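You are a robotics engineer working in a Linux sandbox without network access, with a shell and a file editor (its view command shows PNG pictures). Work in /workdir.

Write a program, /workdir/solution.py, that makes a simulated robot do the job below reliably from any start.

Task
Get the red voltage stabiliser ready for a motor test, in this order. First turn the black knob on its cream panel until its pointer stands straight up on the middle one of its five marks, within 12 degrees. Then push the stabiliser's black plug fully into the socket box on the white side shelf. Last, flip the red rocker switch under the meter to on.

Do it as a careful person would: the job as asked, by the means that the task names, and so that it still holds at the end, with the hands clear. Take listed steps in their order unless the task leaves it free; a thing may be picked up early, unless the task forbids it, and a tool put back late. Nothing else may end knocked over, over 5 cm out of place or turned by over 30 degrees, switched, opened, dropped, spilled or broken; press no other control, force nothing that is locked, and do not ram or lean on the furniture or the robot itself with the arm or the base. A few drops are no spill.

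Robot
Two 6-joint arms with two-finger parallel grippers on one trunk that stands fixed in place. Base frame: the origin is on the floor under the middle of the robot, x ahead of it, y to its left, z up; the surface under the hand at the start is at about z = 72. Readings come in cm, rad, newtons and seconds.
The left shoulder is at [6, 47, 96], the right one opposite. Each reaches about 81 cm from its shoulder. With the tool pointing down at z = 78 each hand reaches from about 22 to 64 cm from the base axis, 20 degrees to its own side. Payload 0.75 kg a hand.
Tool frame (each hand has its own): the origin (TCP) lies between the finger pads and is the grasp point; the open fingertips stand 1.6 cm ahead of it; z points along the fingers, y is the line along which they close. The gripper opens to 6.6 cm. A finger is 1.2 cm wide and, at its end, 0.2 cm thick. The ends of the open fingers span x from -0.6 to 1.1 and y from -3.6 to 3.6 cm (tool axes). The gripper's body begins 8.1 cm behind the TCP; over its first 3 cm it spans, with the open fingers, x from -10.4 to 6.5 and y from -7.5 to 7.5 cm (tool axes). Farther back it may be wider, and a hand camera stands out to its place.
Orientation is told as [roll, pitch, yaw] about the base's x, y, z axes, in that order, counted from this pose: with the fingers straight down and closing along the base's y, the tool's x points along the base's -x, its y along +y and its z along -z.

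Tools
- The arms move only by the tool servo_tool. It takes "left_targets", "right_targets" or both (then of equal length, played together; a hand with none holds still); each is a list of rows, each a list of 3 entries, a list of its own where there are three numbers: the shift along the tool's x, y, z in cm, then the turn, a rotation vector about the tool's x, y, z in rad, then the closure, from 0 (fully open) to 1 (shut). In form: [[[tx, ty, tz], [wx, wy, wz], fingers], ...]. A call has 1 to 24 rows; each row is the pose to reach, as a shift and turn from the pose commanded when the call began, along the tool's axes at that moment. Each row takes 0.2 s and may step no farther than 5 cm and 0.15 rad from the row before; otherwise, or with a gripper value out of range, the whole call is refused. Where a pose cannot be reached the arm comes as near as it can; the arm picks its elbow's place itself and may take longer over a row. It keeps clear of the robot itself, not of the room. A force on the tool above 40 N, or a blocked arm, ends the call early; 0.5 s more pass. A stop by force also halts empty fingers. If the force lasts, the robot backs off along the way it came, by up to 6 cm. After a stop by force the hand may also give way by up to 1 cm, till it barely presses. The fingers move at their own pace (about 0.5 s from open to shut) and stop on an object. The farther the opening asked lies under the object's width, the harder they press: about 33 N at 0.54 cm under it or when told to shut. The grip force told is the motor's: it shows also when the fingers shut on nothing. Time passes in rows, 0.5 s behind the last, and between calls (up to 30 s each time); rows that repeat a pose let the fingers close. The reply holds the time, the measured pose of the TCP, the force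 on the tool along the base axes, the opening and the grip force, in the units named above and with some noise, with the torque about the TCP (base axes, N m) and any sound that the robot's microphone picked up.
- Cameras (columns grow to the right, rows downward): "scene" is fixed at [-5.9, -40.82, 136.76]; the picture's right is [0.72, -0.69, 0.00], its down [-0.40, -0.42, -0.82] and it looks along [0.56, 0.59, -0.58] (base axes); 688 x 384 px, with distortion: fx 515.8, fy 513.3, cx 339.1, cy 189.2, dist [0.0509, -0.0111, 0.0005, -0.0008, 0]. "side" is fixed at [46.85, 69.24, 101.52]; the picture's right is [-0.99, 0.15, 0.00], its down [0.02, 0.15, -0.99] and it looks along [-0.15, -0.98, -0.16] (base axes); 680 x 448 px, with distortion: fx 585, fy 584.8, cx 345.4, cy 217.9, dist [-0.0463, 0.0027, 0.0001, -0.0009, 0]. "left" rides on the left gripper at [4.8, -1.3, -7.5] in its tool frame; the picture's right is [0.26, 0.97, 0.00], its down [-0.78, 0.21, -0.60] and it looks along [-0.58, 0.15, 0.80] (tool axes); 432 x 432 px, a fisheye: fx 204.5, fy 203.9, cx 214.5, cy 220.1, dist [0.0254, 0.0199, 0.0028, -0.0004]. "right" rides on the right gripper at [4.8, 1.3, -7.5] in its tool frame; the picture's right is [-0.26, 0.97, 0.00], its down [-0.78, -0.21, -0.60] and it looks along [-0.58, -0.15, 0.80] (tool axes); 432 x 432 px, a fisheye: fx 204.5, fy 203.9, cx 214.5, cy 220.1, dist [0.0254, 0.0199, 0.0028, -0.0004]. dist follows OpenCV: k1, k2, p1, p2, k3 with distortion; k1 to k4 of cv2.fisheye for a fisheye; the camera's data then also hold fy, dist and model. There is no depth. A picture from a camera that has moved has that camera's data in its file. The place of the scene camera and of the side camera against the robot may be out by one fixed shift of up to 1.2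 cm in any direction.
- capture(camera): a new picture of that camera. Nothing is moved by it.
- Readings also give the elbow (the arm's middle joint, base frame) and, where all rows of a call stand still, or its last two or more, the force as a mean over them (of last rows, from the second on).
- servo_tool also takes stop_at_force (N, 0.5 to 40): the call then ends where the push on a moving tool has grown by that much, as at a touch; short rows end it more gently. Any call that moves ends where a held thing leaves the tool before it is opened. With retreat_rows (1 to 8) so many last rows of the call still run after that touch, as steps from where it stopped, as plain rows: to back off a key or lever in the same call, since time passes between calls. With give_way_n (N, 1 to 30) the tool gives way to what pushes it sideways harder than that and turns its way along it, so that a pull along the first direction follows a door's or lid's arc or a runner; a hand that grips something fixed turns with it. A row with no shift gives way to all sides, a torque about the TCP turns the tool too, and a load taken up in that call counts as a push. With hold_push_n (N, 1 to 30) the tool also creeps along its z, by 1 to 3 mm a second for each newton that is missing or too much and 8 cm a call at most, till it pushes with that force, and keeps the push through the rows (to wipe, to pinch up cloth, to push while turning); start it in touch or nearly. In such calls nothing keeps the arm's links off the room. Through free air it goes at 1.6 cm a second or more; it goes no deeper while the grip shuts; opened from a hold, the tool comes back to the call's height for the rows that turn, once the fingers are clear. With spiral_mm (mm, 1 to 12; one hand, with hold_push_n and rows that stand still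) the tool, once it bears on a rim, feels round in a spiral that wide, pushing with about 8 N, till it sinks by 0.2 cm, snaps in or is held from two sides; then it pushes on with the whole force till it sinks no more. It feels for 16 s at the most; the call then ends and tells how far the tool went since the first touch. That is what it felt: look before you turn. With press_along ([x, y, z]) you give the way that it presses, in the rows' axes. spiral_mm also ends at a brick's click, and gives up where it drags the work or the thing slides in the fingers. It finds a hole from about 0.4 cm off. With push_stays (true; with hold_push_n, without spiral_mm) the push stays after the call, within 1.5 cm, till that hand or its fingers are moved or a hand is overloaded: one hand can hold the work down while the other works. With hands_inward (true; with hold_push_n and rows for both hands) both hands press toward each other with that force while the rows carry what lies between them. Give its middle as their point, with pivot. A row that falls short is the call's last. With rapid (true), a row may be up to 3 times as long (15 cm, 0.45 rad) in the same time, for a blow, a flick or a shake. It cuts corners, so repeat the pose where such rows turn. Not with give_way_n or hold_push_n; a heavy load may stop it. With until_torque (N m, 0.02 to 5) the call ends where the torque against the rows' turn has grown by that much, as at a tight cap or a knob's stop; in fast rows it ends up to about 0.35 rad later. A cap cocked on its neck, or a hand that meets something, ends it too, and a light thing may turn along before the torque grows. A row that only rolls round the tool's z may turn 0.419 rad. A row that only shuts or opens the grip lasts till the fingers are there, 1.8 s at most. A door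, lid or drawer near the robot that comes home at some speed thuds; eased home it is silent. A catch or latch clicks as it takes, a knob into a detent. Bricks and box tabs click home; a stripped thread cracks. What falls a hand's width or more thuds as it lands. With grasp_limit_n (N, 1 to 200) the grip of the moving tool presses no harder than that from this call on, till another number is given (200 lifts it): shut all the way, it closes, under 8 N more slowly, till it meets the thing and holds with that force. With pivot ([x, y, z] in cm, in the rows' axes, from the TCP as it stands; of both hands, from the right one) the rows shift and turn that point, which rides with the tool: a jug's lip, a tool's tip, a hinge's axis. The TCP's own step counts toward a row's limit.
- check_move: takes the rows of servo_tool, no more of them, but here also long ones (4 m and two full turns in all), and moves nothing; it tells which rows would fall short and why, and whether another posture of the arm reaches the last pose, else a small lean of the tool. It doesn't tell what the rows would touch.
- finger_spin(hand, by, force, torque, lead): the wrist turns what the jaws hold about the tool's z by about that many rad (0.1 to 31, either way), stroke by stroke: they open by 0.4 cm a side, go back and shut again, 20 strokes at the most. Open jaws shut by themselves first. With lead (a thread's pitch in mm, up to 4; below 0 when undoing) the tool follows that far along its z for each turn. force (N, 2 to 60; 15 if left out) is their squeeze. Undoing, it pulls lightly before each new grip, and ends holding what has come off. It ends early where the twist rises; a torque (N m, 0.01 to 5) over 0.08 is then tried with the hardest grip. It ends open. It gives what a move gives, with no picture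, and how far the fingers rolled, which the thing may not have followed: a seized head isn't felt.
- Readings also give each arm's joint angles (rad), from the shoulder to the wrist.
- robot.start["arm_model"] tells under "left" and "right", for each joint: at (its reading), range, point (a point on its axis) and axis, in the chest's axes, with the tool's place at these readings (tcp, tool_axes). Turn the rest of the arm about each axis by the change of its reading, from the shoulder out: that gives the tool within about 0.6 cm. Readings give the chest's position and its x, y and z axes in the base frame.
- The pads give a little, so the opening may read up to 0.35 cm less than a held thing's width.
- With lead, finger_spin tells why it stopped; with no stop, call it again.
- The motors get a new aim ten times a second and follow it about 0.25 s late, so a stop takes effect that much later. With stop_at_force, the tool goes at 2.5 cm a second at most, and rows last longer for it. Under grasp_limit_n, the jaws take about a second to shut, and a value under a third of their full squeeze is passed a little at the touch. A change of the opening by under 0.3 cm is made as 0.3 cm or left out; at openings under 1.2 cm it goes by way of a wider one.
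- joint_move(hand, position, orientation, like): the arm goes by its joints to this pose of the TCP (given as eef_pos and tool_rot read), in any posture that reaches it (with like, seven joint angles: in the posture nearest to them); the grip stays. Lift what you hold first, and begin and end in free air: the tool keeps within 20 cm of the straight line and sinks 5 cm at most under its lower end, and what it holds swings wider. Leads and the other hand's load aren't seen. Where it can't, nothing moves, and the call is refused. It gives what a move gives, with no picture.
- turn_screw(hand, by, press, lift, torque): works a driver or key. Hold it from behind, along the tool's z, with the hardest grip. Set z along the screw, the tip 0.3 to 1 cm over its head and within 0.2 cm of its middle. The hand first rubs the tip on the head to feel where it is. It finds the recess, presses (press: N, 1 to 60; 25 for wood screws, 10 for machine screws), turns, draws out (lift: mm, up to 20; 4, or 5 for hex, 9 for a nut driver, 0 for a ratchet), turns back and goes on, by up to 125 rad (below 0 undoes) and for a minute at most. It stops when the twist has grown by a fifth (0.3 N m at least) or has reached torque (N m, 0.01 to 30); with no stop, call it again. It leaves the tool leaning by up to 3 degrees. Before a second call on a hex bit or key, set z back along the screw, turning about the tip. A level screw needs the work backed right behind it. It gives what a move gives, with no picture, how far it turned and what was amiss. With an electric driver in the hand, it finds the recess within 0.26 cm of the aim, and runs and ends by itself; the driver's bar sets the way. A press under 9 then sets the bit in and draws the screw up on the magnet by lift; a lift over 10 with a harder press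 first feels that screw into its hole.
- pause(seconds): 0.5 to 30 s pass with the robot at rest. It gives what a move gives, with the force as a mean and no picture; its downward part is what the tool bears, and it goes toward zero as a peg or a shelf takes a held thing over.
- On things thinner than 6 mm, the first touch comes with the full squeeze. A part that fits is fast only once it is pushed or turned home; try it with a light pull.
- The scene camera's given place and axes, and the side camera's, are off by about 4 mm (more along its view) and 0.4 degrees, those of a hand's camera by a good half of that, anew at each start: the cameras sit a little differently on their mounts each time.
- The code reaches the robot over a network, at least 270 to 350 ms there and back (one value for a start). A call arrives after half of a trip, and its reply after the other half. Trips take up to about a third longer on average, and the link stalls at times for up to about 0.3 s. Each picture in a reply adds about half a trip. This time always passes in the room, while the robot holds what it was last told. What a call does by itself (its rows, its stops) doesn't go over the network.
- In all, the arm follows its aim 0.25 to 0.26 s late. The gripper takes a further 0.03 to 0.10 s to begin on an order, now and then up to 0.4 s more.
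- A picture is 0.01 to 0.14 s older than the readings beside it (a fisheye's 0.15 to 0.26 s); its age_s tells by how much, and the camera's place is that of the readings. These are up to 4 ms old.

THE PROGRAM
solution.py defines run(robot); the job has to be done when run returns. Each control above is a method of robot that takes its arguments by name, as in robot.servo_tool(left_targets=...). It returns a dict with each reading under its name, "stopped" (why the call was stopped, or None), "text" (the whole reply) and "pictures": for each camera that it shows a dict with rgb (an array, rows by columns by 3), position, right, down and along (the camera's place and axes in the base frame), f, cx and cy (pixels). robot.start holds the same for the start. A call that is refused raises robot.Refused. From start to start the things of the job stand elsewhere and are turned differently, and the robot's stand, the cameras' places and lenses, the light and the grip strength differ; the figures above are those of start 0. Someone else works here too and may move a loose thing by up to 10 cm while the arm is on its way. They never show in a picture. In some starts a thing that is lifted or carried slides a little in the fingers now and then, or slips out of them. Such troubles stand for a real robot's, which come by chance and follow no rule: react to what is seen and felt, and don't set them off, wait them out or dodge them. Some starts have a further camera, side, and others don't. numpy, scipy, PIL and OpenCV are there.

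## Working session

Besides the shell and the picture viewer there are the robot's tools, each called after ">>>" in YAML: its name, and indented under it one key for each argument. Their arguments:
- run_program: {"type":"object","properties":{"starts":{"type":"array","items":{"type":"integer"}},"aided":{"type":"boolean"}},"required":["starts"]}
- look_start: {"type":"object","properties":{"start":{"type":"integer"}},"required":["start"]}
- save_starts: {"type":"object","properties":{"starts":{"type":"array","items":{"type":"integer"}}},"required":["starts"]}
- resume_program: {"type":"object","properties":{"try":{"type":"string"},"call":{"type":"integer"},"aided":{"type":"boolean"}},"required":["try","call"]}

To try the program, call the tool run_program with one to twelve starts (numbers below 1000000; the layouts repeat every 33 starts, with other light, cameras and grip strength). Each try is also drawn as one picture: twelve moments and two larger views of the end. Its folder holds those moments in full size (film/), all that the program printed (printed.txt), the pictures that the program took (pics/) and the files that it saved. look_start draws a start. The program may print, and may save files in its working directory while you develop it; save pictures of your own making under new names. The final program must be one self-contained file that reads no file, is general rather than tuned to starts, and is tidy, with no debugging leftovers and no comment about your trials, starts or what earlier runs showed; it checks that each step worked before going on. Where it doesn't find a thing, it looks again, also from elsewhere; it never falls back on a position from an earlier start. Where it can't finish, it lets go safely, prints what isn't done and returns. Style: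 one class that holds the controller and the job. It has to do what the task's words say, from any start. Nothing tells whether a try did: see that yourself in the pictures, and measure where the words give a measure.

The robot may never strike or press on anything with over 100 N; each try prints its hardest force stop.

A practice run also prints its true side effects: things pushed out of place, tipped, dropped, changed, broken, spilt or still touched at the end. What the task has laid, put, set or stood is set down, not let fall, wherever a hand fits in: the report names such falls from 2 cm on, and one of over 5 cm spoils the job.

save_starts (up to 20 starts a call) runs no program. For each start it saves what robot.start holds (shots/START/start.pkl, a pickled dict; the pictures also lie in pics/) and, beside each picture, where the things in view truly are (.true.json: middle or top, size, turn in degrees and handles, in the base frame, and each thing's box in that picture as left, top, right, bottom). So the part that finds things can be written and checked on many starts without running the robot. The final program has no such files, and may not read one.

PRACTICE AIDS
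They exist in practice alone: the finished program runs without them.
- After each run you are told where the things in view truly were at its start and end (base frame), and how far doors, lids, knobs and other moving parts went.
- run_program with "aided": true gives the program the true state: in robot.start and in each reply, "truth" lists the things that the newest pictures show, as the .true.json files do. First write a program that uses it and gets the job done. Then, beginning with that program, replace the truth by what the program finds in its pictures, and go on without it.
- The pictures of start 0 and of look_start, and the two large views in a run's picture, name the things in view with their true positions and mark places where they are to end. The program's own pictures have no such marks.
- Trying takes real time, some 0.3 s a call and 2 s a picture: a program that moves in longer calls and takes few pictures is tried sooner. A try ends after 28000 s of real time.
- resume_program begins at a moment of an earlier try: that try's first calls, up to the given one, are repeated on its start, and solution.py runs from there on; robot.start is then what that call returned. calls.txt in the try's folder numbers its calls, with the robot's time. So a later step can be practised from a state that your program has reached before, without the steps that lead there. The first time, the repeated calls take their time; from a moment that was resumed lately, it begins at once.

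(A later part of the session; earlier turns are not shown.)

>>> run_program:
  starts: [801577,915941,371320,479816,347708,671530,405936,826371,889446,682360,679141]

```text
start 801577: the program ran to its end; ended at 226 s after 90 calls; force stops 0; side effects: none; picture: runs/061_start801577/film.png
truly, at the start (base frame, cm): boost knob middle [40.5, -16.1, 79.6], turned to 0.0 degrees (shut 0.0, open 160.0); stabiliser plug middle [30.1, -2.0, 74.0], turned 148.0 degrees; socket middle [53.7, 9.9, 72.5], turned 45.0 degrees; stabiliser switch middle [48.4, -7.6, 75.6], turned to -12.0 degrees (shut -12.0, open 12.0); stabiliser cord middle [48.3, 7.1, 73.0]; voltage stabiliser middle [55.1, -22.8, 80.6], turned 50.0 degrees; purple slot pick middle [40.9, -26.6, 73.0], turned 140.0 degrees; wooden tool handle middle [44.7, -32.6, 73.3], turned 146.0 degrees; bearing cup middle [38.4, -34.5, 72.8], turned 45.0 degrees; insulation film square middle [21.7, -35.9, 72.0], its own corners [[23.1, -36.8, 72.0], [22.7, -34.5, 72.0], [20.3, -34.9, 72.0], [20.7, -37.2, 72.0]], 100% lying open; insulation film square middle [23.8, -39.1, 72.0], its own corners [[24.0, -40.8, 72.0], [25.5, -39.0, 72.0], [23.7, -37.5, 72.0], [22.2, -39.2, 72.0]], 100% lying open; capacitor with a cream lead middle [52.2, -37.6, 73.5], turned 146.0 degrees; insulation film square middle [19.2, -38.4, 72.0], its own corners [[20.2, -39.7, 72.0], [20.5, -37.4, 72.0], [18.1, -37.1, 72.0], [17.8, -39.4, 72.0]], 100% lying open; gas lighter middle [50.2, -42.7, 72.6], turned 7.0 degrees; insulation film square middle [21.3, -41.7, 72.0], its own corners [[20.9, -43.3, 72.0], [22.9, -42.1, 72.0], [21.6, -40.0, 72.0], [19.7, -41.2, 72.0]], 100% lying open; small motor rotor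 middle [41.4, -47.9, 74.0], turned 107.0 degrees
truly, at the end (base frame, cm): boost knob middle [40.5, -16.1, 79.6], turned to 80.0 degrees (shut 0.0, open 160.0); stabiliser plug middle [53.1, 10.6, 73.9], turned -134.0 degrees; socket middle [53.7, 9.9, 72.5], turned 45.0 degrees; stabiliser switch middle [48.4, -7.6, 75.8], turned to 12.0 degrees (shut -12.0, open 12.0); insulation film square middle [23.8, -39.1, 72.0], its own corners [[24.0, -40.8, 72.0], [25.5, -39.0, 72.0], [23.7, -37.5, 72.0], [22.2, -39.2, 72.0]], 100% lying open; insulation film square middle [21.7, -35.9, 72.0], its own corners [[23.1, -36.8, 72.0], [22.7, -34.5, 72.0], [20.3, -34.9, 72.0], [20.7, -37.2, 72.0]], 100% lying open; insulation film square middle [21.3, -41.7, 72.0], its own corners [[20.9, -43.3, 72.0], [22.9, -42.1, 72.0], [21.6, -40.0, 72.0], [19.7, -41.2, 72.0]], 100% lying open; insulation film square middle [19.2, -38.4, 72.0], its own corners [[20.2, -39.7, 72.0], [20.5, -37.4, 72.0], [18.1, -37.1, 72.0], [17.8, -39.4, 72.0]], 100% lying open; insulation film square middle [18.7, -44.2, 72.0], its own corners [[17.9, -45.7, 72.0], [20.2, -45.1, 72.0], [19.5, -42.7, 72.0], [17.3, -43.3, 72.0]], 100% lying open; bearing cup middle [38.4, -34.5, 72.8], turned 45.0 degrees; insulation film square middle [16.6, -40.9, 72.0], its own corners [[17.2, -42.5, 72.0], [18.2, -40.4, 72.0], [16.0, -39.4, 72.0], [15.0, -41.5, 72.0]], 100% lying open; small motor rotor middle [41.4, -47.9, 74.0], turned 107.0 degrees; wooden tool handle middle [44.7, -32.6, 73.3], turned 146.0 degrees; purple slot pick middle [40.9, -26.6, 73.0], turned 140.0 degrees; gas lighter middle [50.2, -42.7, 72.6], turned 7.0 degrees; voltage stabiliser middle [55.1, -22.8, 80.6], turned 50.0 degrees
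truly, parts that move: boost knob turns from 0 (shut) to 160 (open) degrees: 0 at the start, 0 to 80.3 on the way, 80 at the end; stabiliser switch turns from -12 (shut) to 12 (open) degrees: -12 at the start, -12 to 12 on the way, 12 at the end; voltmeter needle turns from 0 (shut) to 90 (open) degrees: -0 at the start, -0 to 64.6 on the way, 64.6 at the end

start 915941: the program ran to its end; ended at 238 s after 100 calls; force stops 0; side effects: none; picture: runs/061_start915941/film.png
truly, at the start (base frame, cm): boost knob middle [40.5, -16.1, 79.6], turned to 0.0 degrees (shut 0.0, open 160.0); stabiliser plug middle [32.5, -5.9, 74.0], turned 178.0 degrees; socket middle [53.7, 9.9, 72.5], turned 45.0 degrees; stabiliser switch middle [48.4, -7.6, 75.6], turned to -12.0 degrees (shut -12.0, open 12.0); voltage stabiliser middle [55.1, -22.8, 80.6], turned 50.0 degrees; stabiliser cord middle [47.5, 6.3, 73.0]; purple slot pick middle [40.9, -26.6, 73.0], turned 140.0 degrees; wooden tool handle middle [44.7, -32.6, 73.3], turned 146.0 degrees; bearing cup middle [38.4, -34.5, 72.8], turned 45.0 degrees; insulation film square middle [21.7, -35.9, 72.0], its own corners [[23.1, -36.8, 72.0], [22.7, -34.5, 72.0], [20.3, -34.9, 72.0], [20.7, -37.2, 72.0]], 100% lying open; insulation film square middle [23.8, -39.1, 72.0], its own corners [[24.0, -40.8, 72.0], [25.5, -39.0, 72.0], [23.7, -37.5, 72.0], [22.2, -39.2, 72.0]], 100% lying open; gas lighter middle [50.2, -42.7, 72.6], turned 7.0 degrees; insulation film square middle [19.2, -38.4, 72.0], its own corners [[20.2, -39.7, 72.0], [20.5, -37.4, 72.0], [18.1, -37.1, 72.0], [17.8, -39.4, 72.0]], 100% lying open; insulation film square middle [21.3, -41.7, 72.0], its own corners [[20.9, -43.3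, 72.0], [22.9, -42.1, 72.0], [21.6, -40.0, 72.0], [19.7, -41.2, 72.0]], 100% lying open; small motor rotor middle [41.4, -47.9, 74.0], turned 107.0 degrees; insulation film square middle [16.6, -40.9, 72.0], its own corners [[17.2, -42.5, 72.0], [18.2, -40.4, 72.0], [16.0, -39.4, 72.0], [15.0, -41.5, 72.0]], 100% lying open
truly, at the end (base frame, cm): boost knob middle [40.5, -16.1, 79.6], turned to 80.0 degrees (shut 0.0, open 160.0); stabiliser plug middle [53.1, 10.5, 73.9], turned -134.0 degrees; socket middle [53.7, 9.9, 72.5], turned 45.0 degrees; stabiliser switch middle [48.4, -7.5, 75.8], turned to 12.0 degrees (shut -12.0, open 12.0); insulation film square middle [23.8, -39.1, 72.0], its own corners [[24.0, -40.8, 72.0], [25.5, -39.0, 72.0], [23.7, -37.5, 72.0], [22.2, -39.2, 72.0]], 100% lying open; insulation film square middle [21.7, -35.9, 72.0], its own corners [[23.1, -36.8, 72.0], [22.7, -34.5, 72.0], [20.3, -34.9, 72.0], [20.7, -37.2, 72.0]], 100% lying open; insulation film square middle [21.3, -41.7, 72.0], its own corners [[20.9, -43.3, 72.0], [22.9, -42.1, 72.0], [21.6, -40.0, 72.0], [19.7, -41.2, 72.0]], 100% lying open; insulation film square middle [19.2, -38.4, 72.0], its own corners [[20.2, -39.7, 72.0], [20.5, -37.4, 72.0], [18.1, -37.1, 72.0], [17.8, -39.4, 72.0]], 100% lying open; bearing cup middle [38.4, -34.5, 72.8], turned 45.0 degrees; insulation film square middle [18.7, -44.2, 72.0], its own corners [[17.9, -45.7, 72.0], [20.2, -45.1, 72.0], [19.5, -42.7, 72.0], [17.3, -43.3, 72.0]], 100% lying open; insulation film square middle [16.6, -40.9, 72.0], its own corners [[17.2, -42.5, 72.0], [18.2, -40.4, 72.0], [16.0, -39.4, 72.0], [15.0, -41.5, 72.0]], 100% lying open; small motor rotor middle [41.4, -47.9, 74.0], turned 107.0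 degrees; wooden tool handle middle [44.7, -32.6, 73.3], turned 146.0 degrees; purple slot pick middle [40.9, -26.6, 73.0], turned 140.0 degrees; voltage stabiliser middle [55.1, -22.8, 80.6], turned 50.0 degrees; gas lighter middle [50.2, -42.7, 72.6], turned 7.0 degrees
truly, parts that move: boost knob turns from 0 (shut) to 160 (open) degrees: 0 at the start, 0 to 80 on the way, 80 at the end; stabiliser switch turns from -12 (shut) to 12 (open) degrees: -12 at the start, -12 to 12 on the way, 12 at the end; voltmeter needle turns from 0 (shut) to 90 (open) degrees: -0 at the start, -0 to 64.6 on the way, 64.6 at the end

start 371320: the program ran to its end; ended at 235 s after 93 calls; force stops 0; side effects: none; picture: runs/061_start371320/film.png
truly, at the start (base frame, cm): boost knob middle [44.1, -19.7, 79.6], turned to 0.0 degrees (shut 0.0, open 160.0); stabiliser plug middle [35.4, 5.8, 74.0], turned -10.0 degrees; socket middle [57.3, 6.4, 72.5], turned 45.0 degrees; stabiliser switch middle [51.9, -11.1, 75.6], turned to -12.0 degrees (shut -12.0, open 12.0); voltage stabiliser middle [58.6, -26.3, 80.6], turned 50.0 degrees; purple slot pick middle [44.4, -30.2, 73.0], turned 140.0 degrees; wooden tool handle middle [48.3, -36.2, 73.3], turned 146.0 degrees; bearing cup middle [41.9, -38.0, 72.8], turned 45.0 degrees; stabiliser cord middle [51.7, -0.6, 74.9]; lighter button middle [50.0, -46.0, 72.6], slid to -0.0 (shut 0.0, open 0.4); insulation film square middle [25.2, -39.4, 72.0], its own corners [[26.6, -40.3, 72.0], [26.2, -38.0, 72.0], [23.9, -38.5, 72.0], [24.3, -40.7, 72.0]], 100% lying open; gas lighter middle [53.7, -46.2, 72.6], turned 7.0 degrees; insulation film square middle [27.4, -42.6, 72.0], its own corners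 [[27.5, -44.3, 72.0], [29.0, -42.6, 72.0], [27.2, -41.0, 72.0], [25.7, -42.7, 72.0]], 100% lying open; insulation film square middle [22.7, -41.9, 72.0], its own corners [[23.7, -43.2, 72.0], [24.0, -40.9, 72.0], [21.6, -40.6, 72.0], [21.4, -42.9, 72.0]], 100% lying open; green wire offcut middle [50.0, -49.8, 72.1], turned 45.0 degrees; insulation film square middle [24.8, -45.2, 72.0], its own corners [[24.5, -46.8, 72.0], [26.4, -45.6, 72.0], [25.2, -43.6, 72.0], [23.2, -44.8, 72.0]], 100% lying open
truly, at the end (base frame, cm): boost knob middle [44.1, -19.7, 79.6], turned to 80.0 degrees (shut 0.0, open 160.0); stabiliser plug middle [57.9, 5.7, 73.9], turned 44.0 degrees; socket middle [57.3, 6.4, 72.5], turned 45.0 degrees; stabiliser switch middle [51.9, -11.1, 75.8], turned to 12.0 degrees (shut -12.0, open 12.0); insulation film square middle [25.2, -39.4, 72.0], its own corners [[26.6, -40.3, 72.0], [26.2, -38.0, 72.0], [23.9, -38.5, 72.0], [24.3, -40.7, 72.0]], 100% lying open; insulation film square middle [27.4, -42.6, 72.0], its own corners [[27.5, -44.3, 72.0], [29.0, -42.6, 72.0], [27.2, -41.0, 72.0], [25.7, -42.7, 72.0]], 100% lying open; insulation film square middle [22.7, -41.9, 72.0], its own corners [[23.7, -43.2, 72.0], [24.0, -40.9, 72.0], [21.6, -40.6, 72.0], [21.4, -42.9, 72.0]], 100% lying open; insulation film square middle [24.8, -45.2, 72.0], its own corners [[24.5, -46.8, 72.0], [26.4, -45.6, 72.0], [25.2, -43.6, 72.0], [23.2, -44.8, 72.0]], 100% lying open; insulation film square middle [20.1, -44.5, 72.0], its own corners [[20.8, -46.0, 72.0], [21.7, -43.9, 72.0], [19.5, -42.9, 72.0], [18.6, -45.0, 72.0]], 100% lying open; insulation film square middle [22.3, -47.7, 72.0], its own corners [[21.5, -49.2, 72.0], [23.7, -48.6, 72.0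], [23.1, -46.3, 72.0], [20.8, -46.9, 72.0]], 100% lying open; bearing cup middle [41.9, -38.0, 72.8], turned 45.0 degrees; ball bearing middle [17.7, -49.2, 72.5], turned 45.0 degrees; ball bearing middle [15.5, -53.0, 72.5], turned 45.0 degrees; purple slot pick middle [44.4, -30.2, 73.0], turned 140.0 degrees; wooden tool handle middle [48.3, -36.2, 73.3], turned 146.0 degrees; small motor rotor middle [44.9, -51.4, 74.0], turned 107.0 degrees
truly, parts that move: boost knob turns from 0 (shut) to 160 (open) degrees: 0 at the start, 0 to 82.2 on the way, 80 at the end; stabiliser switch turns from -12 (shut) to 12 (open) degrees: -12 at the start, -12 to 12 on the way, 12 at the end; lighter button slides from 0 (shut) to 4 (open) mm: -0 at the start, -0 to -0 on the way, -0 at the end; voltmeter needle turns from 0 (shut) to 90 (open) degrees: -0 at the start, -0 to 64.6 on the way, 64.6 at the end; small counter wheel turns from 0 (shut) to 360 (open) degrees: 0 at the start, 0 to 0 on the way, 0 at the end

start 479816: the program ran to its end; ended at 309 s after 124 calls; force stops 0; side effects: none; picture: runs/061_start479816/film.png
truly, at the start (base frame, cm): boost knob middle [40.5, -16.1, 79.6], turned to 0.0 degrees (shut 0.0, open 160.0); stabiliser plug middle [33.6, -11.6, 74.0], turned -103.0 degrees; socket middle [53.7, 9.9, 72.5], turned 45.0 degrees; stabiliser switch middle [48.4, -7.5, 75.6], turned to -12.0 degrees (shut -12.0, open 12.0); voltage stabiliser middle [55.1, -22.8, 80.6], turned 50.0 degrees; purple slot pick middle [40.9, -26.6, 73.0], turned 140.0 degrees; wooden tool handle middle [44.7, -32.6, 73.3], turned 146.0 degrees; bearing cup middle [38.4, -34.5, 72.8], turned 45.0 degrees; steel pin middle [41.5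, -40.5, 72.1], turned 45.0 degrees; capacitor with a cream lead middle [52.2, -37.6, 73.5], turned 146.0 degrees; stabiliser cord middle [36.7, 3.9, 72.3]; lighter button middle [46.4, -42.4, 72.6], slid to -0.0 (shut 0.0, open 0.4); gas lighter middle [50.2, -42.7, 72.6], turned 7.0 degrees; green wire offcut middle [46.4, -46.2, 72.1], turned 45.0 degrees; sandpaper piece middle [51.3, -44.7, 72.0], its own corners [[49.6, -45.4, 72.0], [53.2, -45.2, 72.0], [53.1, -44.0, 72.0], [49.5, -44.1, 72.0]], 100% lying open; small motor rotor middle [41.4, -47.9, 74.0], turned 107.0 degrees
truly, at the end (base frame, cm): boost knob middle [40.5, -16.1, 79.6], turned to 80.0 degrees (shut 0.0, open 160.0); stabiliser plug middle [53.1, 10.6, 73.9], turned -135.0 degrees; socket middle [53.7, 9.9, 72.5], turned 45.0 degrees; stabiliser switch middle [48.4, -7.5, 75.8], turned to 12.0 degrees (shut -12.0, open 12.0); insulation film square middle [23.8, -39.1, 72.0], its own corners [[24.0, -40.8, 72.0], [25.5, -39.0, 72.0], [23.7, -37.4, 72.0], [22.2, -39.2, 72.0]], 100% lying open; insulation film square middle [21.7, -35.8, 72.0], its own corners [[23.1, -36.8, 72.0], [22.7, -34.5, 72.0], [20.3, -34.9, 72.0], [20.7, -37.2, 72.0]], 100% lying open; insulation film square middle [21.3, -41.6, 72.0], its own corners [[20.9, -43.3, 72.0], [22.9, -42.1, 72.0], [21.6, -40.0, 72.0], [19.7, -41.2, 72.0]], 100% lying open; insulation film square middle [19.2, -38.4, 72.0], its own corners [[20.2, -39.7, 72.0], [20.5, -37.4, 72.0], [18.1, -37.1, 72.0], [17.8, -39.4, 72.0]], 100% lying open; bearing cup middle [38.4, -34.5, 72.8], turned 45.0 degrees; insulation film square middle [18.7, -44.2, 72.0], its own corners [[17.9, -45.7, 72.0], [20.2, -45.1, 72.0], [19.5, -42.7, 72.0], [17.3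, -43.3, 72.0]], 100% lying open; insulation film square middle [16.6, -40.9, 72.0], its own corners [[17.2, -42.5, 72.0], [18.2, -40.4, 72.0], [16.0, -39.4, 72.0], [15.1, -41.5, 72.0]], 100% lying open; ball bearing middle [14.1, -45.7, 72.5], turned 45.0 degrees; small motor rotor middle [41.4, -47.9, 74.0], turned 107.0 degrees; wooden tool handle middle [44.7, -32.6, 73.3], turned 146.0 degrees; purple slot pick middle [40.9, -26.6, 73.0], turned 140.0 degrees; green wire offcut middle [46.4, -46.2, 72.1], turned 45.0 degrees
truly, parts that move: boost knob turns from 0 (shut) to 160 (open) degrees: 0 at the start, 0 to 80.9 on the way, 80 at the end; stabiliser switch turns from -12 (shut) to 12 (open) degrees: -12 at the start, -12 to 12 on the way, 12 at the end; lighter button slides from 0 (shut) to 4 (open) mm: -0 at the start, -0 to -0 on the way, -0 at the end; voltmeter needle turns from 0 (shut) to 90 (open) degrees: -0 at the start, -0 to 64.6 on the way, 64.6 at the end
Trouble: the plug has slipped out of the fingers

start 347708: the program ran to its end; ended at 254 s after 102 calls; force stops 0; side effects: none; picture: runs/061_start347708/film.png
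truly, at the start (base frame, cm): boost knob middle [40.5, -16.1, 79.6], turned to 0.0 degrees (shut 0.0, open 160.0); stabiliser plug middle [32.9, -13.5, 73.8], turned 9.0 degrees; socket middle [53.7, 9.9, 72.5], turned 45.0 degrees; stabiliser switch middle [48.4, -7.6, 75.6], turned to -12.0 degrees (shut -12.0, open 12.0); voltage stabiliser middle [55.1, -22.8, 80.6], turned 50.0 degrees; purple slot pick middle [40.9, -26.6, 73.0], turned 140.0 degrees; bearing cup middle [38.4, -34.5, 72.8], turned 45.0 degrees; wooden tool handle middle [44.7, -32.6, 73.3], turned 146.0 degrees; stabiliser cord middle [48.9, -8.6, 74.8]; steel pin middle [41.5, -40.5, 72.1], turned 45.0 degrees; insulation film square middle [21.7, -35.9, 72.0], its own corners [[23.1, -36.8, 72.0], [22.7, -34.5, 72.0], [20.3, -34.9, 72.0], [20.7, -37.2, 72.0]], 100% lying open; insulation film square middle [23.8, -39.1, 72.0], its own corners [[24.0, -40.8, 72.0], [25.5, -39.0, 72.0], [23.7, -37.5, 72.0], [22.2, -39.2, 72.0]], 100% lying open; lighter button middle [46.4, -42.5, 72.6], slid to -0.0 (shut 0.0, open 0.4); capacitor with a cream lead middle [52.2, -37.6, 73.5], turned 146.0 degrees; insulation film square middle [19.2, -38.4, 72.0], its own corners [[20.2, -39.7, 72.0], [20.5, -37.4, 72.0], [18.1, -37.1, 72.0], [17.8, -39.4, 72.0]], 100% lying open; gas lighter middle [50.2, -42.7, 72.6], turned 7.0 degrees
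truly, at the end (base frame, cm): boost knob middle [40.5, -16.1, 79.6], turned to 80.0 degrees (shut 0.0, open 160.0); stabiliser plug middle [54.4, 9.2, 73.9], turned 45.0 degrees; socket middle [53.7, 9.9, 72.5], turned 45.0 degrees; stabiliser switch middle [48.4, -7.6, 75.8], turned to 12.0 degrees (shut -12.0, open 12.0); insulation film square middle [23.8, -39.1, 72.0], its own corners [[24.0, -40.8, 72.0], [25.5, -39.0, 72.0], [23.7, -37.5, 72.0], [22.2, -39.2, 72.0]], 100% lying open; insulation film square middle [21.7, -35.9, 72.0], its own corners [[23.1, -36.8, 72.0], [22.7, -34.5, 72.0], [20.3, -34.9, 72.0], [20.7, -37.2, 72.0]], 100% lying open; insulation film square middle [21.3, -41.7, 72.0], its own corners [[20.9, -43.3, 72.0], [22.9, -42.1, 72.0], [21.6, -40.0, 72.0], [19.7, -41.2, 72.0]], 100% lying open; insulation film square middle [19.2, -38.4, 72.0], its own corners [[20.2, -39.7, 72.0], [20.5, -37.4, 72.0], [18.1, -37.1, 72.0], [17.8, -39.4, 72.0]], 100% lying open; bearing cup middle [38.4, -34.5, 72.8], turned 45.0 degrees; insulation film square middle [18.7, -44.2, 72.0], its own corners [[17.9, -45.7, 72.0], [20.2, -45.1, 72.0], [19.5, -42.7, 72.0], [17.3, -43.3, 72.0]], 100% lying open; insulation film square middle [16.6, -40.9, 72.0], its own corners [[17.2, -42.5, 72.0], [18.2, -40.4, 72.0], [16.0, -39.4, 72.0], [15.0, -41.5, 72.0]], 100% lying open; ball bearing middle [14.1, -45.7, 72.5], turned 45.0 degrees; small motor rotor middle [41.4, -47.9, 74.0], turned 107.0 degrees; wooden tool handle middle [44.7, -32.6, 73.3], turned 146.0 degrees; purple slot pick middle [40.9, -26.6, 73.0], turned 140.0 degrees; lighter button middle [46.4, -42.5, 72.6], slid to -0.0 (shut 0.0, open 0.4)
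truly, parts that move: boost knob turns from 0 (shut) to 160 (open) degrees: 0 at the start, 0 to 81.1 on the way, 80 at the end; stabiliser switch turns from -12 (shut) to 12 (open) degrees: -12 at the start, -12 to 12 on the way, 12 at the end; lighter button slides from 0 (shut) to 4 (open) mm: -0 at the start, -0 to -0 on the way, -0 at the end; voltmeter needle turns from 0 (shut) to 90 (open) degrees: -0 at the start, -0 to 64.6 on the way, 64.6 at the end

start 671530: the program ran to its end; ended at 264 s after 101 calls; force stops 0; side effects: none; picture: runs/061_start671530/film.png
truly, at the start (base frame, cm): boost knob middle [47.6, -16.1, 79.6], turned to 0.0 degrees (shut 0.0, open 160.0); stabiliser plug middle [32.7, -1.8, 74.0], turned 135.0 degrees; socket middle [60.8, 9.9, 72.5], turned 45.0 degrees; stabiliser switch middle [55.4, -7.6, 75.6], turned to -12.0 degrees (shut -12.0, open 12.0); purple slot pick middle [48.0, -26.6, 73.0], turned 140.0 degrees; voltage stabiliser middle [62.2, -22.8, 80.6], turned 50.0 degrees; bearing cup middle [45.5, -34.5, 72.8], turned 45.0 degrees; stabiliser cord middle [53.2, 6.7, 73.4]; wooden tool handle middle [51.8, -32.6, 73.3], turned 146.0 degrees; insulation film square middle [28.8, -35.9, 72.0], its own corners [[30.2, -36.8, 72.0], [29.8, -34.5, 72.0], [27.4, -34.9, 72.0], [27.8, -37.2, 72.0]], 100% lying open; insulation film square middle [30.9, -39.1, 72.0], its own corners [[31.0, -40.8, 72.0], [32.6, -39.0, 72.0], [30.7, -37.5, 72.0], [29.2, -39.2, 72.0]], 100% lying open; insulation film square middle [26.2, -38.4, 72.0], its own corners [[27.3, -39.7, 72.0], [27.6, -37.4, 72.0], [25.2, -37.1, 72.0], [24.9, -39.4, 72.0]], 100% lying open; steel pin middle [48.6, -40.5,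 72.1], turned 45.0 degrees; insulation film square middle [28.3, -41.7, 72.0], its own corners [[28.0, -43.3, 72.0], [30.0, -42.1, 72.0], [28.7, -40.0, 72.0], [26.7, -41.2, 72.0]], 100% lying open; insulation film square middle [23.7, -40.9, 72.0], its own corners [[24.3, -42.5, 72.0], [25.2, -40.4, 72.0], [23.1, -39.4, 72.0], [22.1, -41.5, 72.0]], 100% lying open; insulation film square middle [25.8, -44.2, 72.0], its own corners [[25.0, -45.7, 72.0], [27.2, -45.1, 72.0], [26.6, -42.7, 72.0], [24.4, -43.3, 72.0]], 100% lying open
truly, at the end (base frame, cm): boost knob middle [47.6, -16.1, 79.6], turned to 80.0 degrees (shut 0.0, open 160.0); stabiliser plug middle [60.1, 10.5, 73.9], turned -134.0 degrees; socket middle [60.8, 9.9, 72.5], turned 45.0 degrees; stabiliser switch middle [55.4, -7.6, 75.8], turned to 12.0 degrees (shut -12.0, open 12.0); insulation film square middle [26.2, -38.4, 72.0], its own corners [[27.3, -39.7, 72.0], [27.6, -37.4, 72.0], [25.2, -37.1, 72.0], [24.9, -39.4, 72.0]], 100% lying open; insulation film square middle [28.8, -35.9, 72.0], its own corners [[30.2, -36.8, 72.0], [29.8, -34.5, 72.0], [27.4, -34.9, 72.0], [27.8, -37.2, 72.0]], 100% lying open; insulation film square middle [28.3, -41.7, 72.0], its own corners [[28.0, -43.3, 72.0], [30.0, -42.1, 72.0], [28.7, -40.0, 72.0], [26.7, -41.2, 72.0]], 100% lying open; insulation film square middle [30.9, -39.1, 72.0], its own corners [[31.0, -40.8, 72.0], [32.6, -39.0, 72.0], [30.7, -37.5, 72.0], [29.2, -39.2, 72.0]], 100% lying open; insulation film square middle [23.7, -40.9, 72.0], its own corners [[24.3, -42.5, 72.0], [25.2, -40.4, 72.0], [23.1, -39.4, 72.0], [22.1, -41.5, 72.0]], 100% lying open; insulation film square middle [25.8, -44.2, 72.0], its own corners [[25.0, -45.7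, 72.0], [27.2, -45.1, 72.0], [26.6, -42.7, 72.0], [24.4, -43.3, 72.0]], 100% lying open; ball bearing middle [21.2, -45.7, 72.5], turned 45.0 degrees; ball bearing middle [19.1, -49.5, 72.5], turned 45.0 degrees; bearing cup middle [45.5, -34.5, 72.8], turned 45.0 degrees; fibre slot wedge middle [17.7, -55.2, 72.1], turned 35.0 degrees; small motor rotor middle [48.4, -47.9, 74.0], turned 107.0 degrees; purple slot pick middle [48.0, -26.6, 73.0], turned 140.0 degrees
truly, parts that move: boost knob turns from 0 (shut) to 160 (open) degrees: 0 at the start, 0 to 82 on the way, 80 at the end; stabiliser switch turns from -12 (shut) to 12 (open) degrees: -12 at the start, -12 to 12 on the way, 12 at the end; lighter button slides from 0 (shut) to 4 (open) mm: -0 at the start, -0 to -0 on the way, -0 at the end; voltmeter needle turns from 0 (shut) to 90 (open) degrees: -0 at the start, -0 to 64.6 on the way, 64.6 at the end

start 405936: the program ran to its end; ended at 342 s after 122 calls; force stops 0; side effects: none; picture: runs/061_start405936/film.png
truly, at the start (base frame, cm): boost knob middle [47.6, -16.1, 79.6], turned to 0.0 degrees (shut 0.0, open 160.0); stabiliser plug middle [39.3, -1.9, 74.0], turned 123.0 degrees; socket middle [60.8, 9.9, 72.5], turned 45.0 degrees; stabiliser switch middle [55.4, -7.6, 75.6], turned to -12.0 degrees (shut -12.0, open 12.0); purple slot pick middle [48.0, -26.6, 73.0], turned 140.0 degrees; voltage stabiliser middle [62.2, -22.8, 80.6], turned 50.0 degrees; bearing cup middle [45.5, -34.5, 72.8], turned 45.0 degrees; insulation film square middle [28.8, -35.9, 72.0], its own corners [[30.2, -36.8, 72.0], [29.8, -34.5, 72.0], [27.4, -34.9, 72.0], [27.8, -37.2, 72.0]], 100% lying open; wooden tool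 handle middle [51.8, -32.6, 73.3], turned 146.0 degrees; insulation film square middle [30.9, -39.1, 72.0], its own corners [[31.0, -40.8, 72.0], [32.6, -39.0, 72.0], [30.7, -37.5, 72.0], [29.2, -39.2, 72.0]], 100% lying open; insulation film square middle [26.2, -38.4, 72.0], its own corners [[27.3, -39.7, 72.0], [27.6, -37.4, 72.0], [25.2, -37.1, 72.0], [24.9, -39.4, 72.0]], 100% lying open; insulation film square middle [28.3, -41.7, 72.0], its own corners [[28.0, -43.3, 72.0], [30.0, -42.1, 72.0], [28.7, -40.0, 72.0], [26.7, -41.2, 72.0]], 100% lying open; insulation film square middle [23.7, -40.9, 72.0], its own corners [[24.3, -42.5, 72.0], [25.2, -40.4, 72.0], [23.1, -39.4, 72.0], [22.1, -41.5, 72.0]], 100% lying open; insulation film square middle [25.8, -44.2, 72.0], its own corners [[25.0, -45.7, 72.0], [27.2, -45.1, 72.0], [26.6, -42.7, 72.0], [24.4, -43.3, 72.0]], 100% lying open; lighter button middle [53.5, -42.5, 72.6], slid to -0.0 (shut 0.0, open 0.4); ball bearing middle [21.2, -45.7, 72.5], turned 45.0 degrees
truly, at the end (base frame, cm): boost knob middle [47.6, -16.1, 79.6], turned to 80.0 degrees (shut 0.0, open 160.0); stabiliser plug middle [61.5, 9.2, 73.9], turned 46.0 degrees; socket middle [60.8, 9.9, 72.5], turned 45.0 degrees; stabiliser switch middle [55.4, -7.6, 75.8], turned to 12.0 degrees (shut -12.0, open 12.0); insulation film square middle [26.2, -38.4, 72.0], its own corners [[27.3, -39.7, 72.0], [27.6, -37.4, 72.0], [25.2, -37.1, 72.0], [24.9, -39.4, 72.0]], 100% lying open; insulation film square middle [28.8, -35.9, 72.0], its own corners [[30.2, -36.8, 72.0], [29.8, -34.5, 72.0], [27.4, -34.9, 72.0], [27.8, -37.2, 72.0]], 100% lying open; insulation film square middle [23.7, -40.9, 72.0], its own corners [[24.3, -42.5,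 72.0], [25.2, -40.4, 72.0], [23.1, -39.4, 72.0], [22.1, -41.5, 72.0]], 100% lying open; insulation film square middle [28.3, -41.7, 72.0], its own corners [[28.0, -43.3, 72.0], [30.0, -42.1, 72.0], [28.7, -40.0, 72.0], [26.7, -41.2, 72.0]], 100% lying open; insulation film square middle [30.9, -39.1, 72.0], its own corners [[31.0, -40.8, 72.0], [32.6, -39.0, 72.0], [30.7, -37.5, 72.0], [29.2, -39.2, 72.0]], 100% lying open; insulation film square middle [25.8, -44.2, 72.0], its own corners [[25.0, -45.7, 72.0], [27.2, -45.1, 72.0], [26.6, -42.7, 72.0], [24.4, -43.3, 72.0]], 100% lying open; ball bearing middle [21.2, -45.7, 72.5], turned 45.0 degrees; ball bearing middle [19.1, -49.5, 72.5], turned 45.0 degrees; bearing cup middle [45.5, -34.5, 72.8], turned 45.0 degrees; fibre slot wedge middle [17.7, -55.2, 72.1], turned 35.0 degrees; small motor rotor middle [48.4, -47.9, 74.0], turned 107.0 degrees; purple slot pick middle [48.0, -26.6, 73.0], turned 140.0 degrees
truly, parts that move: boost knob turns from 0 (shut) to 160 (open) degrees: 0 at the start, 0 to 81.5 on the way, 80 at the end; stabiliser switch turns from -12 (shut) to 12 (open) degrees: -12 at the start, -12 to 12 on the way, 12 at the end; lighter button slides from 0 (shut) to 4 (open) mm: -0 at the start, -0 to -0 on the way, -0 at the end; voltmeter needle turns from 0 (shut) to 90 (open) degrees: -0 at the start, -0 to 64.6 on the way, 64.6 at the end

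start 826371: the program ran to its end; ended at 240 s after 97 calls; force stops 0; side effects: none; picture: runs/061_start826371/film.png
truly, at the start (base frame, cm): boost knob middle [40.5, -16.1, 79.6], turned to 0.0 degrees (shut 0.0, open 160.0); stabiliser plug middle [31.7, -10.2, 73.9], turned 14.0 degrees; socket middle [53.7, 9.9, 72.5], turned 45.0 degrees; stabiliser switch middle [48.4, -7.6, 75.6], turned to -12.0 degrees (shut -12.0, open 12.0); voltage stabiliser middle [55.1, -22.8, 80.6], turned 50.0 degrees; purple slot pick middle [40.9, -26.6, 73.0], turned 140.0 degrees; stabiliser cord middle [48.9, -7.9, 75.0]; wooden tool handle middle [44.7, -32.6, 73.3], turned 146.0 degrees; bearing cup middle [38.4, -34.5, 72.8], turned 45.0 degrees; steel pin middle [41.5, -40.5, 72.1], turned 45.0 degrees; insulation film square middle [21.7, -35.9, 72.0], its own corners [[23.1, -36.8, 72.0], [22.7, -34.5, 72.0], [20.3, -34.9, 72.0], [20.7, -37.2, 72.0]], 100% lying open; insulation film square middle [23.8, -39.1, 72.0], its own corners [[24.0, -40.8, 72.0], [25.5, -39.0, 72.0], [23.7, -37.5, 72.0], [22.2, -39.2, 72.0]], 100% lying open; lighter button middle [46.4, -42.5, 72.6], slid to -0.0 (shut 0.0, open 0.4); capacitor with a cream lead middle [52.2, -37.6, 73.5], turned 146.0 degrees; gas lighter middle [50.2, -42.7, 72.6], turned 7.0 degrees; insulation film square middle [19.2, -38.4, 72.0], its own corners [[20.2, -39.7, 72.0], [20.5, -37.4, 72.0], [18.1, -37.1, 72.0], [17.8, -39.4, 72.0]], 100% lying open
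truly, at the end (base frame, cm): boost knob middle [40.5, -16.1, 79.6], turned to 80.0 degrees (shut 0.0, open 160.0); stabiliser plug middle [54.4, 9.2, 73.9], turned 44.0 degrees; socket middle [53.7, 9.9, 72.5], turned 45.0 degrees; stabiliser switch middle [48.4, -7.6, 75.8], turned to 12.0 degrees (shut -12.0, open 12.0); insulation film square middle [23.8, -39.1, 72.0], its own corners [[24.0, -40.8, 72.0], [25.5, -39.0, 72.0], [23.7, -37.5, 72.0], [22.2, -39.2, 72.0]], 100% lying open; insulation film square middle [21.7, -35.9, 72.0], its own corners [[23.1, -36.8, 72.0], [22.7, -34.5, 72.0], [20.3, -34.9, 72.0], [20.7, -37.2, 72.0]], 100% lying open; insulation film square middle [21.3, -41.7, 72.0], its own corners [[20.9, -43.3, 72.0], [22.9, -42.1, 72.0], [21.6, -40.0, 72.0], [19.7, -41.2, 72.0]], 100% lying open; insulation film square middle [19.2, -38.4, 72.0], its own corners [[20.2, -39.7, 72.0], [20.5, -37.4, 72.0], [18.1, -37.1, 72.0], [17.8, -39.4, 72.0]], 100% lying open; bearing cup middle [38.4, -34.5, 72.8], turned 45.0 degrees; insulation film square middle [18.7, -44.2, 72.0], its own corners [[17.9, -45.7, 72.0], [20.2, -45.1, 72.0], [19.5, -42.7, 72.0], [17.3, -43.3, 72.0]], 100% lying open; insulation film square middle [16.6, -40.9, 72.0], its own corners [[17.2, -42.5, 72.0], [18.2, -40.4, 72.0], [16.0, -39.4, 72.0], [15.0, -41.5, 72.0]], 100% lying open; steel pin middle [41.5, -40.5, 72.1], turned 45.0 degrees; ball bearing middle [14.1, -45.7, 72.5], turned 45.0 degrees; small motor rotor middle [41.4, -47.9, 74.0], turned 107.0 degrees; purple slot pick middle [40.9, -26.6, 73.0], turned 140.0 degrees; wooden tool handle middle [44.7, -32.6, 73.3], turned 146.0 degrees
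truly, parts that move: boost knob turns from 0 (shut) to 160 (open) degrees: 0 at the start, 0 to 81.9 on the way, 80 at the end; stabiliser switch turns from -12 (shut) to 12 (open) degrees: -12 at the start, -12 to 12 on the way, 12 at the end; lighter button slides from 0 (shut) to 4 (open) mm: -0 at the start, -0 to -0 on the way, -0 at the end; voltmeter needle turns from 0 (shut) to 90 (open) degrees: -0 at the start, -0 to 64.6 on the way, 64.6 at the end

start 889446: the program ran to its end; ended at 251 s after 102 calls; force stops 0; side effects: none; picture: runs/061_start889446/film.png
truly, at the start (base frame, cm): boost knob middle [40.5, -16.1, 79.6], turned to 0.0 degrees (shut 0.0, open 160.0); stabiliser plug middle [41.4, -3.6, 74.0], turned -138.0 degrees; socket middle [53.7, 9.9, 72.5], turned 45.0 degrees; stabiliser switch middle [48.4, -7.5, 75.6], turned to -12.0 degrees (shut -12.0, open 12.0); voltage stabiliser middle [55.1, -22.8, 80.6], turned 50.0 degrees; purple slot pick middle [40.9, -26.6, 73.0], turned 140.0 degrees; wooden tool handle middle [44.7, -32.6, 73.3], turned 146.0 degrees; bearing cup middle [38.4, -34.5, 72.8], turned 45.0 degrees; capacitor with a cream lead middle [52.2, -37.6, 73.5], turned 146.0 degrees; gas lighter middle [50.2, -42.7, 72.6], turned 7.0 degrees; insulation film square middle [21.7, -35.8, 72.0], its own corners [[23.1, -36.8, 72.0], [22.7, -34.5, 72.0], [20.3, -34.9, 72.0], [20.7, -37.2, 72.0]], 100% lying open; insulation film square middle [23.8, -39.1, 72.0], its own corners [[24.0, -40.8, 72.0], [25.5, -39.0, 72.0], [23.7, -37.4, 72.0], [22.2, -39.2, 72.0]], 100% lying open; green wire offcut middle [46.4, -46.2, 72.1], turned 45.0 degrees; small motor rotor middle [41.4, -47.9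, 74.0], turned 107.0 degrees; insulation film square middle [19.2, -38.4, 72.0], its own corners [[20.2, -39.7, 72.0], [20.5, -37.4, 72.0], [18.1, -37.1, 72.0], [17.8, -39.4, 72.0]], 100% lying open; insulation film square middle [21.3, -41.6, 72.0], its own corners [[20.9, -43.3, 72.0], [22.9, -42.1, 72.0], [21.6, -40.0, 72.0], [19.7, -41.2, 72.0]], 100% lying open
truly, at the end (base frame, cm): boost knob middle [40.5, -16.1, 79.6], turned to 80.0 degrees (shut 0.0, open 160.0); stabiliser plug middle [53.1, 10.6, 73.9], turned -135.0 degrees; socket middle [53.7, 9.9, 72.5], turned 45.0 degrees; stabiliser switch middle [48.4, -7.5, 75.8], turned to 12.0 degrees (shut -12.0, open 12.0); insulation film square middle [23.8, -39.1, 72.0], its own corners [[24.0, -40.8, 72.0], [25.5, -39.0, 72.0], [23.7, -37.4, 72.0], [22.2, -39.2, 72.0]], 100% lying open; insulation film square middle [21.7, -35.8, 72.0], its own corners [[23.1, -36.8, 72.0], [22.7, -34.5, 72.0], [20.3, -34.9, 72.0], [20.7, -37.2, 72.0]], 100% lying open; insulation film square middle [21.3, -41.6, 72.0], its own corners [[20.9, -43.3, 72.0], [22.9, -42.1, 72.0], [21.6, -40.0, 72.0], [19.7, -41.2, 72.0]], 100% lying open; insulation film square middle [19.2, -38.4, 72.0], its own corners [[20.2, -39.7, 72.0], [20.5, -37.4, 72.0], [18.1, -37.1, 72.0], [17.8, -39.4, 72.0]], 100% lying open; bearing cup middle [38.4, -34.5, 72.8], turned 45.0 degrees; insulation film square middle [18.7, -44.2, 72.0], its own corners [[17.9, -45.7, 72.0], [20.2, -45.1, 72.0], [19.5, -42.7, 72.0], [17.3, -43.3, 72.0]], 100% lying open; insulation film square middle [16.6, -40.9, 72.0], its own corners [[17.2, -42.5, 72.0], [18.2, -40.4, 72.0], [16.0, -39.4, 72.0], [15.1, -41.5, 72.0]], 100% lying open; ball bearing middle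 [14.1, -45.7, 72.5], turned 45.0 degrees; small motor rotor middle [41.4, -47.9, 74.0], turned 107.0 degrees; wooden tool handle middle [44.7, -32.6, 73.3], turned 146.0 degrees; purple slot pick middle [40.9, -26.6, 73.0], turned 140.0 degrees; gas lighter middle [50.2, -42.7, 72.6], turned 7.0 degrees
truly, parts that move: boost knob turns from 0 (shut) to 160 (open) degrees: 0 at the start, 0 to 80 on the way, 80 at the end; stabiliser switch turns from -12 (shut) to 12 (open) degrees: -12 at the start, -12 to 12 on the way, 12 at the end; voltmeter needle turns from 0 (shut) to 90 (open) degrees: -0 at the start, -0 to 64.6 on the way, 64.6 at the end

start 682360: the program ran to its end; ended at 242 s after 92 calls; force stops 0; side effects: none; picture: runs/061_start682360/film.png
truly, at the start (base frame, cm): boost knob middle [55.1, -7.7, 79.6], turned to 0.0 degrees (shut 0.0, open 160.0); stabiliser plug middle [29.5, -1.7, 74.0], turned 153.0 degrees; socket middle [46.0, 20.0, 72.5], turned 90.0 degrees; stabiliser switch middle [54.5, 3.9, 75.6], turned to -12.0 degrees (shut -12.0, open 12.0); stabiliser cord middle [43.9, 15.4, 72.1]; purple slot pick middle [62.7, -14.9, 73.0], turned -175.0 degrees; insulation film square middle [55.7, -35.0, 72.0], its own corners [[57.3, -34.7, 72.0], [55.4, -33.4, 72.0], [54.1, -35.3, 72.0], [56.0, -36.6, 72.0]], 100% lying open; voltage stabiliser middle [70.1, -2.2, 80.6], turned 95.0 degrees; bearing cup middle [66.5, -22.2, 72.8], turned 90.0 degrees; insulation film square middle [55.7, -38.6, 72.0], its own corners [[57.4, -38.8, 72.0], [55.9, -37.0, 72.0], [54.0, -38.4, 72.0], [55.5, -40.2, 72.0]], 100% lying open; wooden tool handle middle [69.7, -16.4, 73.3], turned -169.0 degrees; insulation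 film square middle [59.5, -39.4, 72.0], its own corners [[60.4, -40.8, 72.0], [60.9, -38.5, 72.0], [58.6, -38.0, 72.0], [58.1, -40.2, 72.0]], 100% lying open; insulation film square middle [55.7, -42.2, 72.0], its own corners [[57.2, -42.8, 72.0], [56.4, -40.7, 72.0], [54.2, -41.6, 72.0], [55.0, -43.7, 72.0]], 100% lying open; insulation film square middle [59.5, -43.0, 72.0], its own corners [[60.0, -44.6, 72.0], [61.1, -42.6, 72.0], [59.0, -41.4, 72.0], [57.9, -43.4, 72.0]], 100% lying open; ball bearing middle [57.3, -47.3, 72.5], turned 90.0 degrees
truly, at the end (base frame, cm): boost knob middle [55.1, -7.7, 79.6], turned to 80.0 degrees (shut 0.0, open 160.0); stabiliser plug middle [45.1, 20.0, 73.9], turned -89.0 degrees; socket middle [46.0, 20.0, 72.5], turned 90.0 degrees; stabiliser switch middle [54.5, 3.9, 75.8], turned to 12.0 degrees (shut -12.0, open 12.0); stabiliser cord middle [44.7, 20.3, 71.5]; insulation film square middle [55.7, -38.6, 72.0], its own corners [[57.4, -38.8, 72.0], [55.9, -37.0, 72.0], [54.0, -38.4, 72.0], [55.5, -40.2, 72.0]], 100% lying open; insulation film square middle [55.7, -35.0, 72.0], its own corners [[57.3, -34.7, 72.0], [55.4, -33.4, 72.0], [54.1, -35.3, 72.0], [56.0, -36.6, 72.0]], 100% lying open; insulation film square middle [55.7, -42.2, 72.0], its own corners [[57.2, -42.8, 72.0], [56.4, -40.7, 72.0], [54.2, -41.6, 72.0], [55.0, -43.7, 72.0]], 100% lying open; ball bearing middle [57.3, -47.3, 72.5], turned 90.0 degrees
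truly, parts that move: boost knob turns from 0 (shut) to 160 (open) degrees: 0 at the start, 0 to 80.7 on the way, 80 at the end; stabiliser switch turns from -12 (shut) to 12 (open) degrees: -12 at the start, -12 to 12 on the way, 12 at the end; lighter button slides from 0 (shut) to 4 (open) mm: -0 at the start, -0 to -0 on the way, -0 at the end; voltmeter needle turns from 0 (shut) to 90 (open) degrees: -0 at the start, -0 to 64.6 on the way, 64.6 at the end

start 679141: the program ran to its end; ended at 237 s after 94 calls; force stops 0; side effects: none; picture: runs/061_start679141/film.png
truly, at the start (base frame, cm): boost knob middle [40.5, -16.1, 79.6], turned to 0.0 degrees (shut 0.0, open 160.0); stabiliser plug middle [40.8, -5.8, 74.0], turned -155.0 degrees; socket middle [53.7, 9.9, 72.5], turned 45.0 degrees; stabiliser switch middle [48.4, -7.5, 75.6], turned to -12.0 degrees (shut -12.0, open 12.0); voltage stabiliser middle [55.1, -22.8, 80.6], turned 50.0 degrees; purple slot pick middle [40.9, -26.6, 73.0], turned 140.0 degrees; wooden tool handle middle [44.7, -32.6, 73.3], turned 146.0 degrees; bearing cup middle [38.4, -34.5, 72.8], turned 45.0 degrees; capacitor with a cream lead middle [52.2, -37.6, 73.5], turned 146.0 degrees; lighter button middle [46.4, -42.4, 72.6], slid to -0.0 (shut 0.0, open 0.4); gas lighter middle [50.2, -42.7, 72.6], turned 7.0 degrees; insulation film square middle [21.7, -35.8, 72.0], its own corners [[23.1, -36.8, 72.0], [22.7, -34.5, 72.0], [20.3, -34.9, 72.0], [20.7, -37.2, 72.0]], 100% lying open; insulation film square middle [23.8, -39.1, 72.0], its own corners [[24.0, -40.8, 72.0], [25.5, -39.0, 72.0], [23.7, -37.4, 72.0], [22.2, -39.2, 72.0]], 100% lying open; green wire offcut middle [46.4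, -46.2, 72.1], turned 45.0 degrees; small motor rotor middle [41.4, -47.9, 74.0], turned 107.0 degrees; insulation film square middle [19.2, -38.4, 72.0], its own corners [[20.2, -39.7, 72.0], [20.5, -37.4, 72.0], [18.1, -37.1, 72.0], [17.8, -39.4, 72.0]], 100% lying open
truly, at the end (base frame, cm): boost knob middle [40.5, -16.1, 79.6], turned to 80.0 degrees (shut 0.0, open 160.0); stabiliser plug middle [53.1, 10.6, 73.9], turned -135.0 degrees; socket middle [53.7, 9.9, 72.5], turned 45.0 degrees; stabiliser switch middle [48.4, -7.5, 75.8], turned to 12.0 degrees (shut -12.0, open 12.0); insulation film square middle [23.8, -39.1, 72.0], its own corners [[24.0, -40.8, 72.0], [25.5, -39.0, 72.0], [23.7, -37.4, 72.0], [22.2, -39.2, 72.0]], 100% lying open; insulation film square middle [21.7, -35.8, 72.0], its own corners [[23.1, -36.8, 72.0], [22.7, -34.5, 72.0], [20.3, -34.9, 72.0], [20.7, -37.2, 72.0]], 100% lying open; insulation film square middle [21.3, -41.6, 72.0], its own corners [[20.9, -43.3, 72.0], [22.9, -42.1, 72.0], [21.6, -40.0, 72.0], [19.7, -41.2, 72.0]], 100% lying open; insulation film square middle [19.2, -38.4, 72.0], its own corners [[20.2, -39.7, 72.0], [20.5, -37.4, 72.0], [18.1, -37.1, 72.0], [17.8, -39.4, 72.0]], 100% lying open; insulation film square middle [18.7, -44.2, 72.0], its own corners [[17.9, -45.7, 72.0], [20.2, -45.1, 72.0], [19.5, -42.7, 72.0], [17.3, -43.3, 72.0]], 100% lying open; bearing cup middle [38.4, -34.5, 72.8], turned 45.0 degrees; insulation film square middle [16.6, -40.9, 72.0], its own corners [[17.2, -42.5, 72.0], [18.2, -40.4, 72.0], [16.0, -39.4, 72.0], [15.1, -41.5, 72.0]], 100% lying open; ball bearing middle [14.1, -45.7, 72.5], turned 45.0 degrees; small motor rotor middle [41.4, -47.9, 74.0], turned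 107.0 degrees; wooden tool handle middle [44.7, -32.6, 73.3], turned 146.0 degrees; purple slot pick middle [40.9, -26.6, 73.0], turned 140.0 degrees; ball bearing middle [12.0, -49.5, 72.5], turned 45.0 degrees
truly, parts that move: boost knob turns from 0 (shut) to 160 (open) degrees: 0 at the start, 0 to 81.7 on the way, 80 at the end; stabiliser switch turns from -12 (shut) to 12 (open) degrees: -12 at the start, -12 to 12 on the way, 12 at the end; lighter button slides from 0 (shut) to 4 (open) mm: -0 at the start, -0 to -0 on the way, -0 at the end; voltmeter needle turns from 0 (shut) to 90 (open) degrees: -0 at the start, -0 to 64.6 on the way, 64.6 at the end
```

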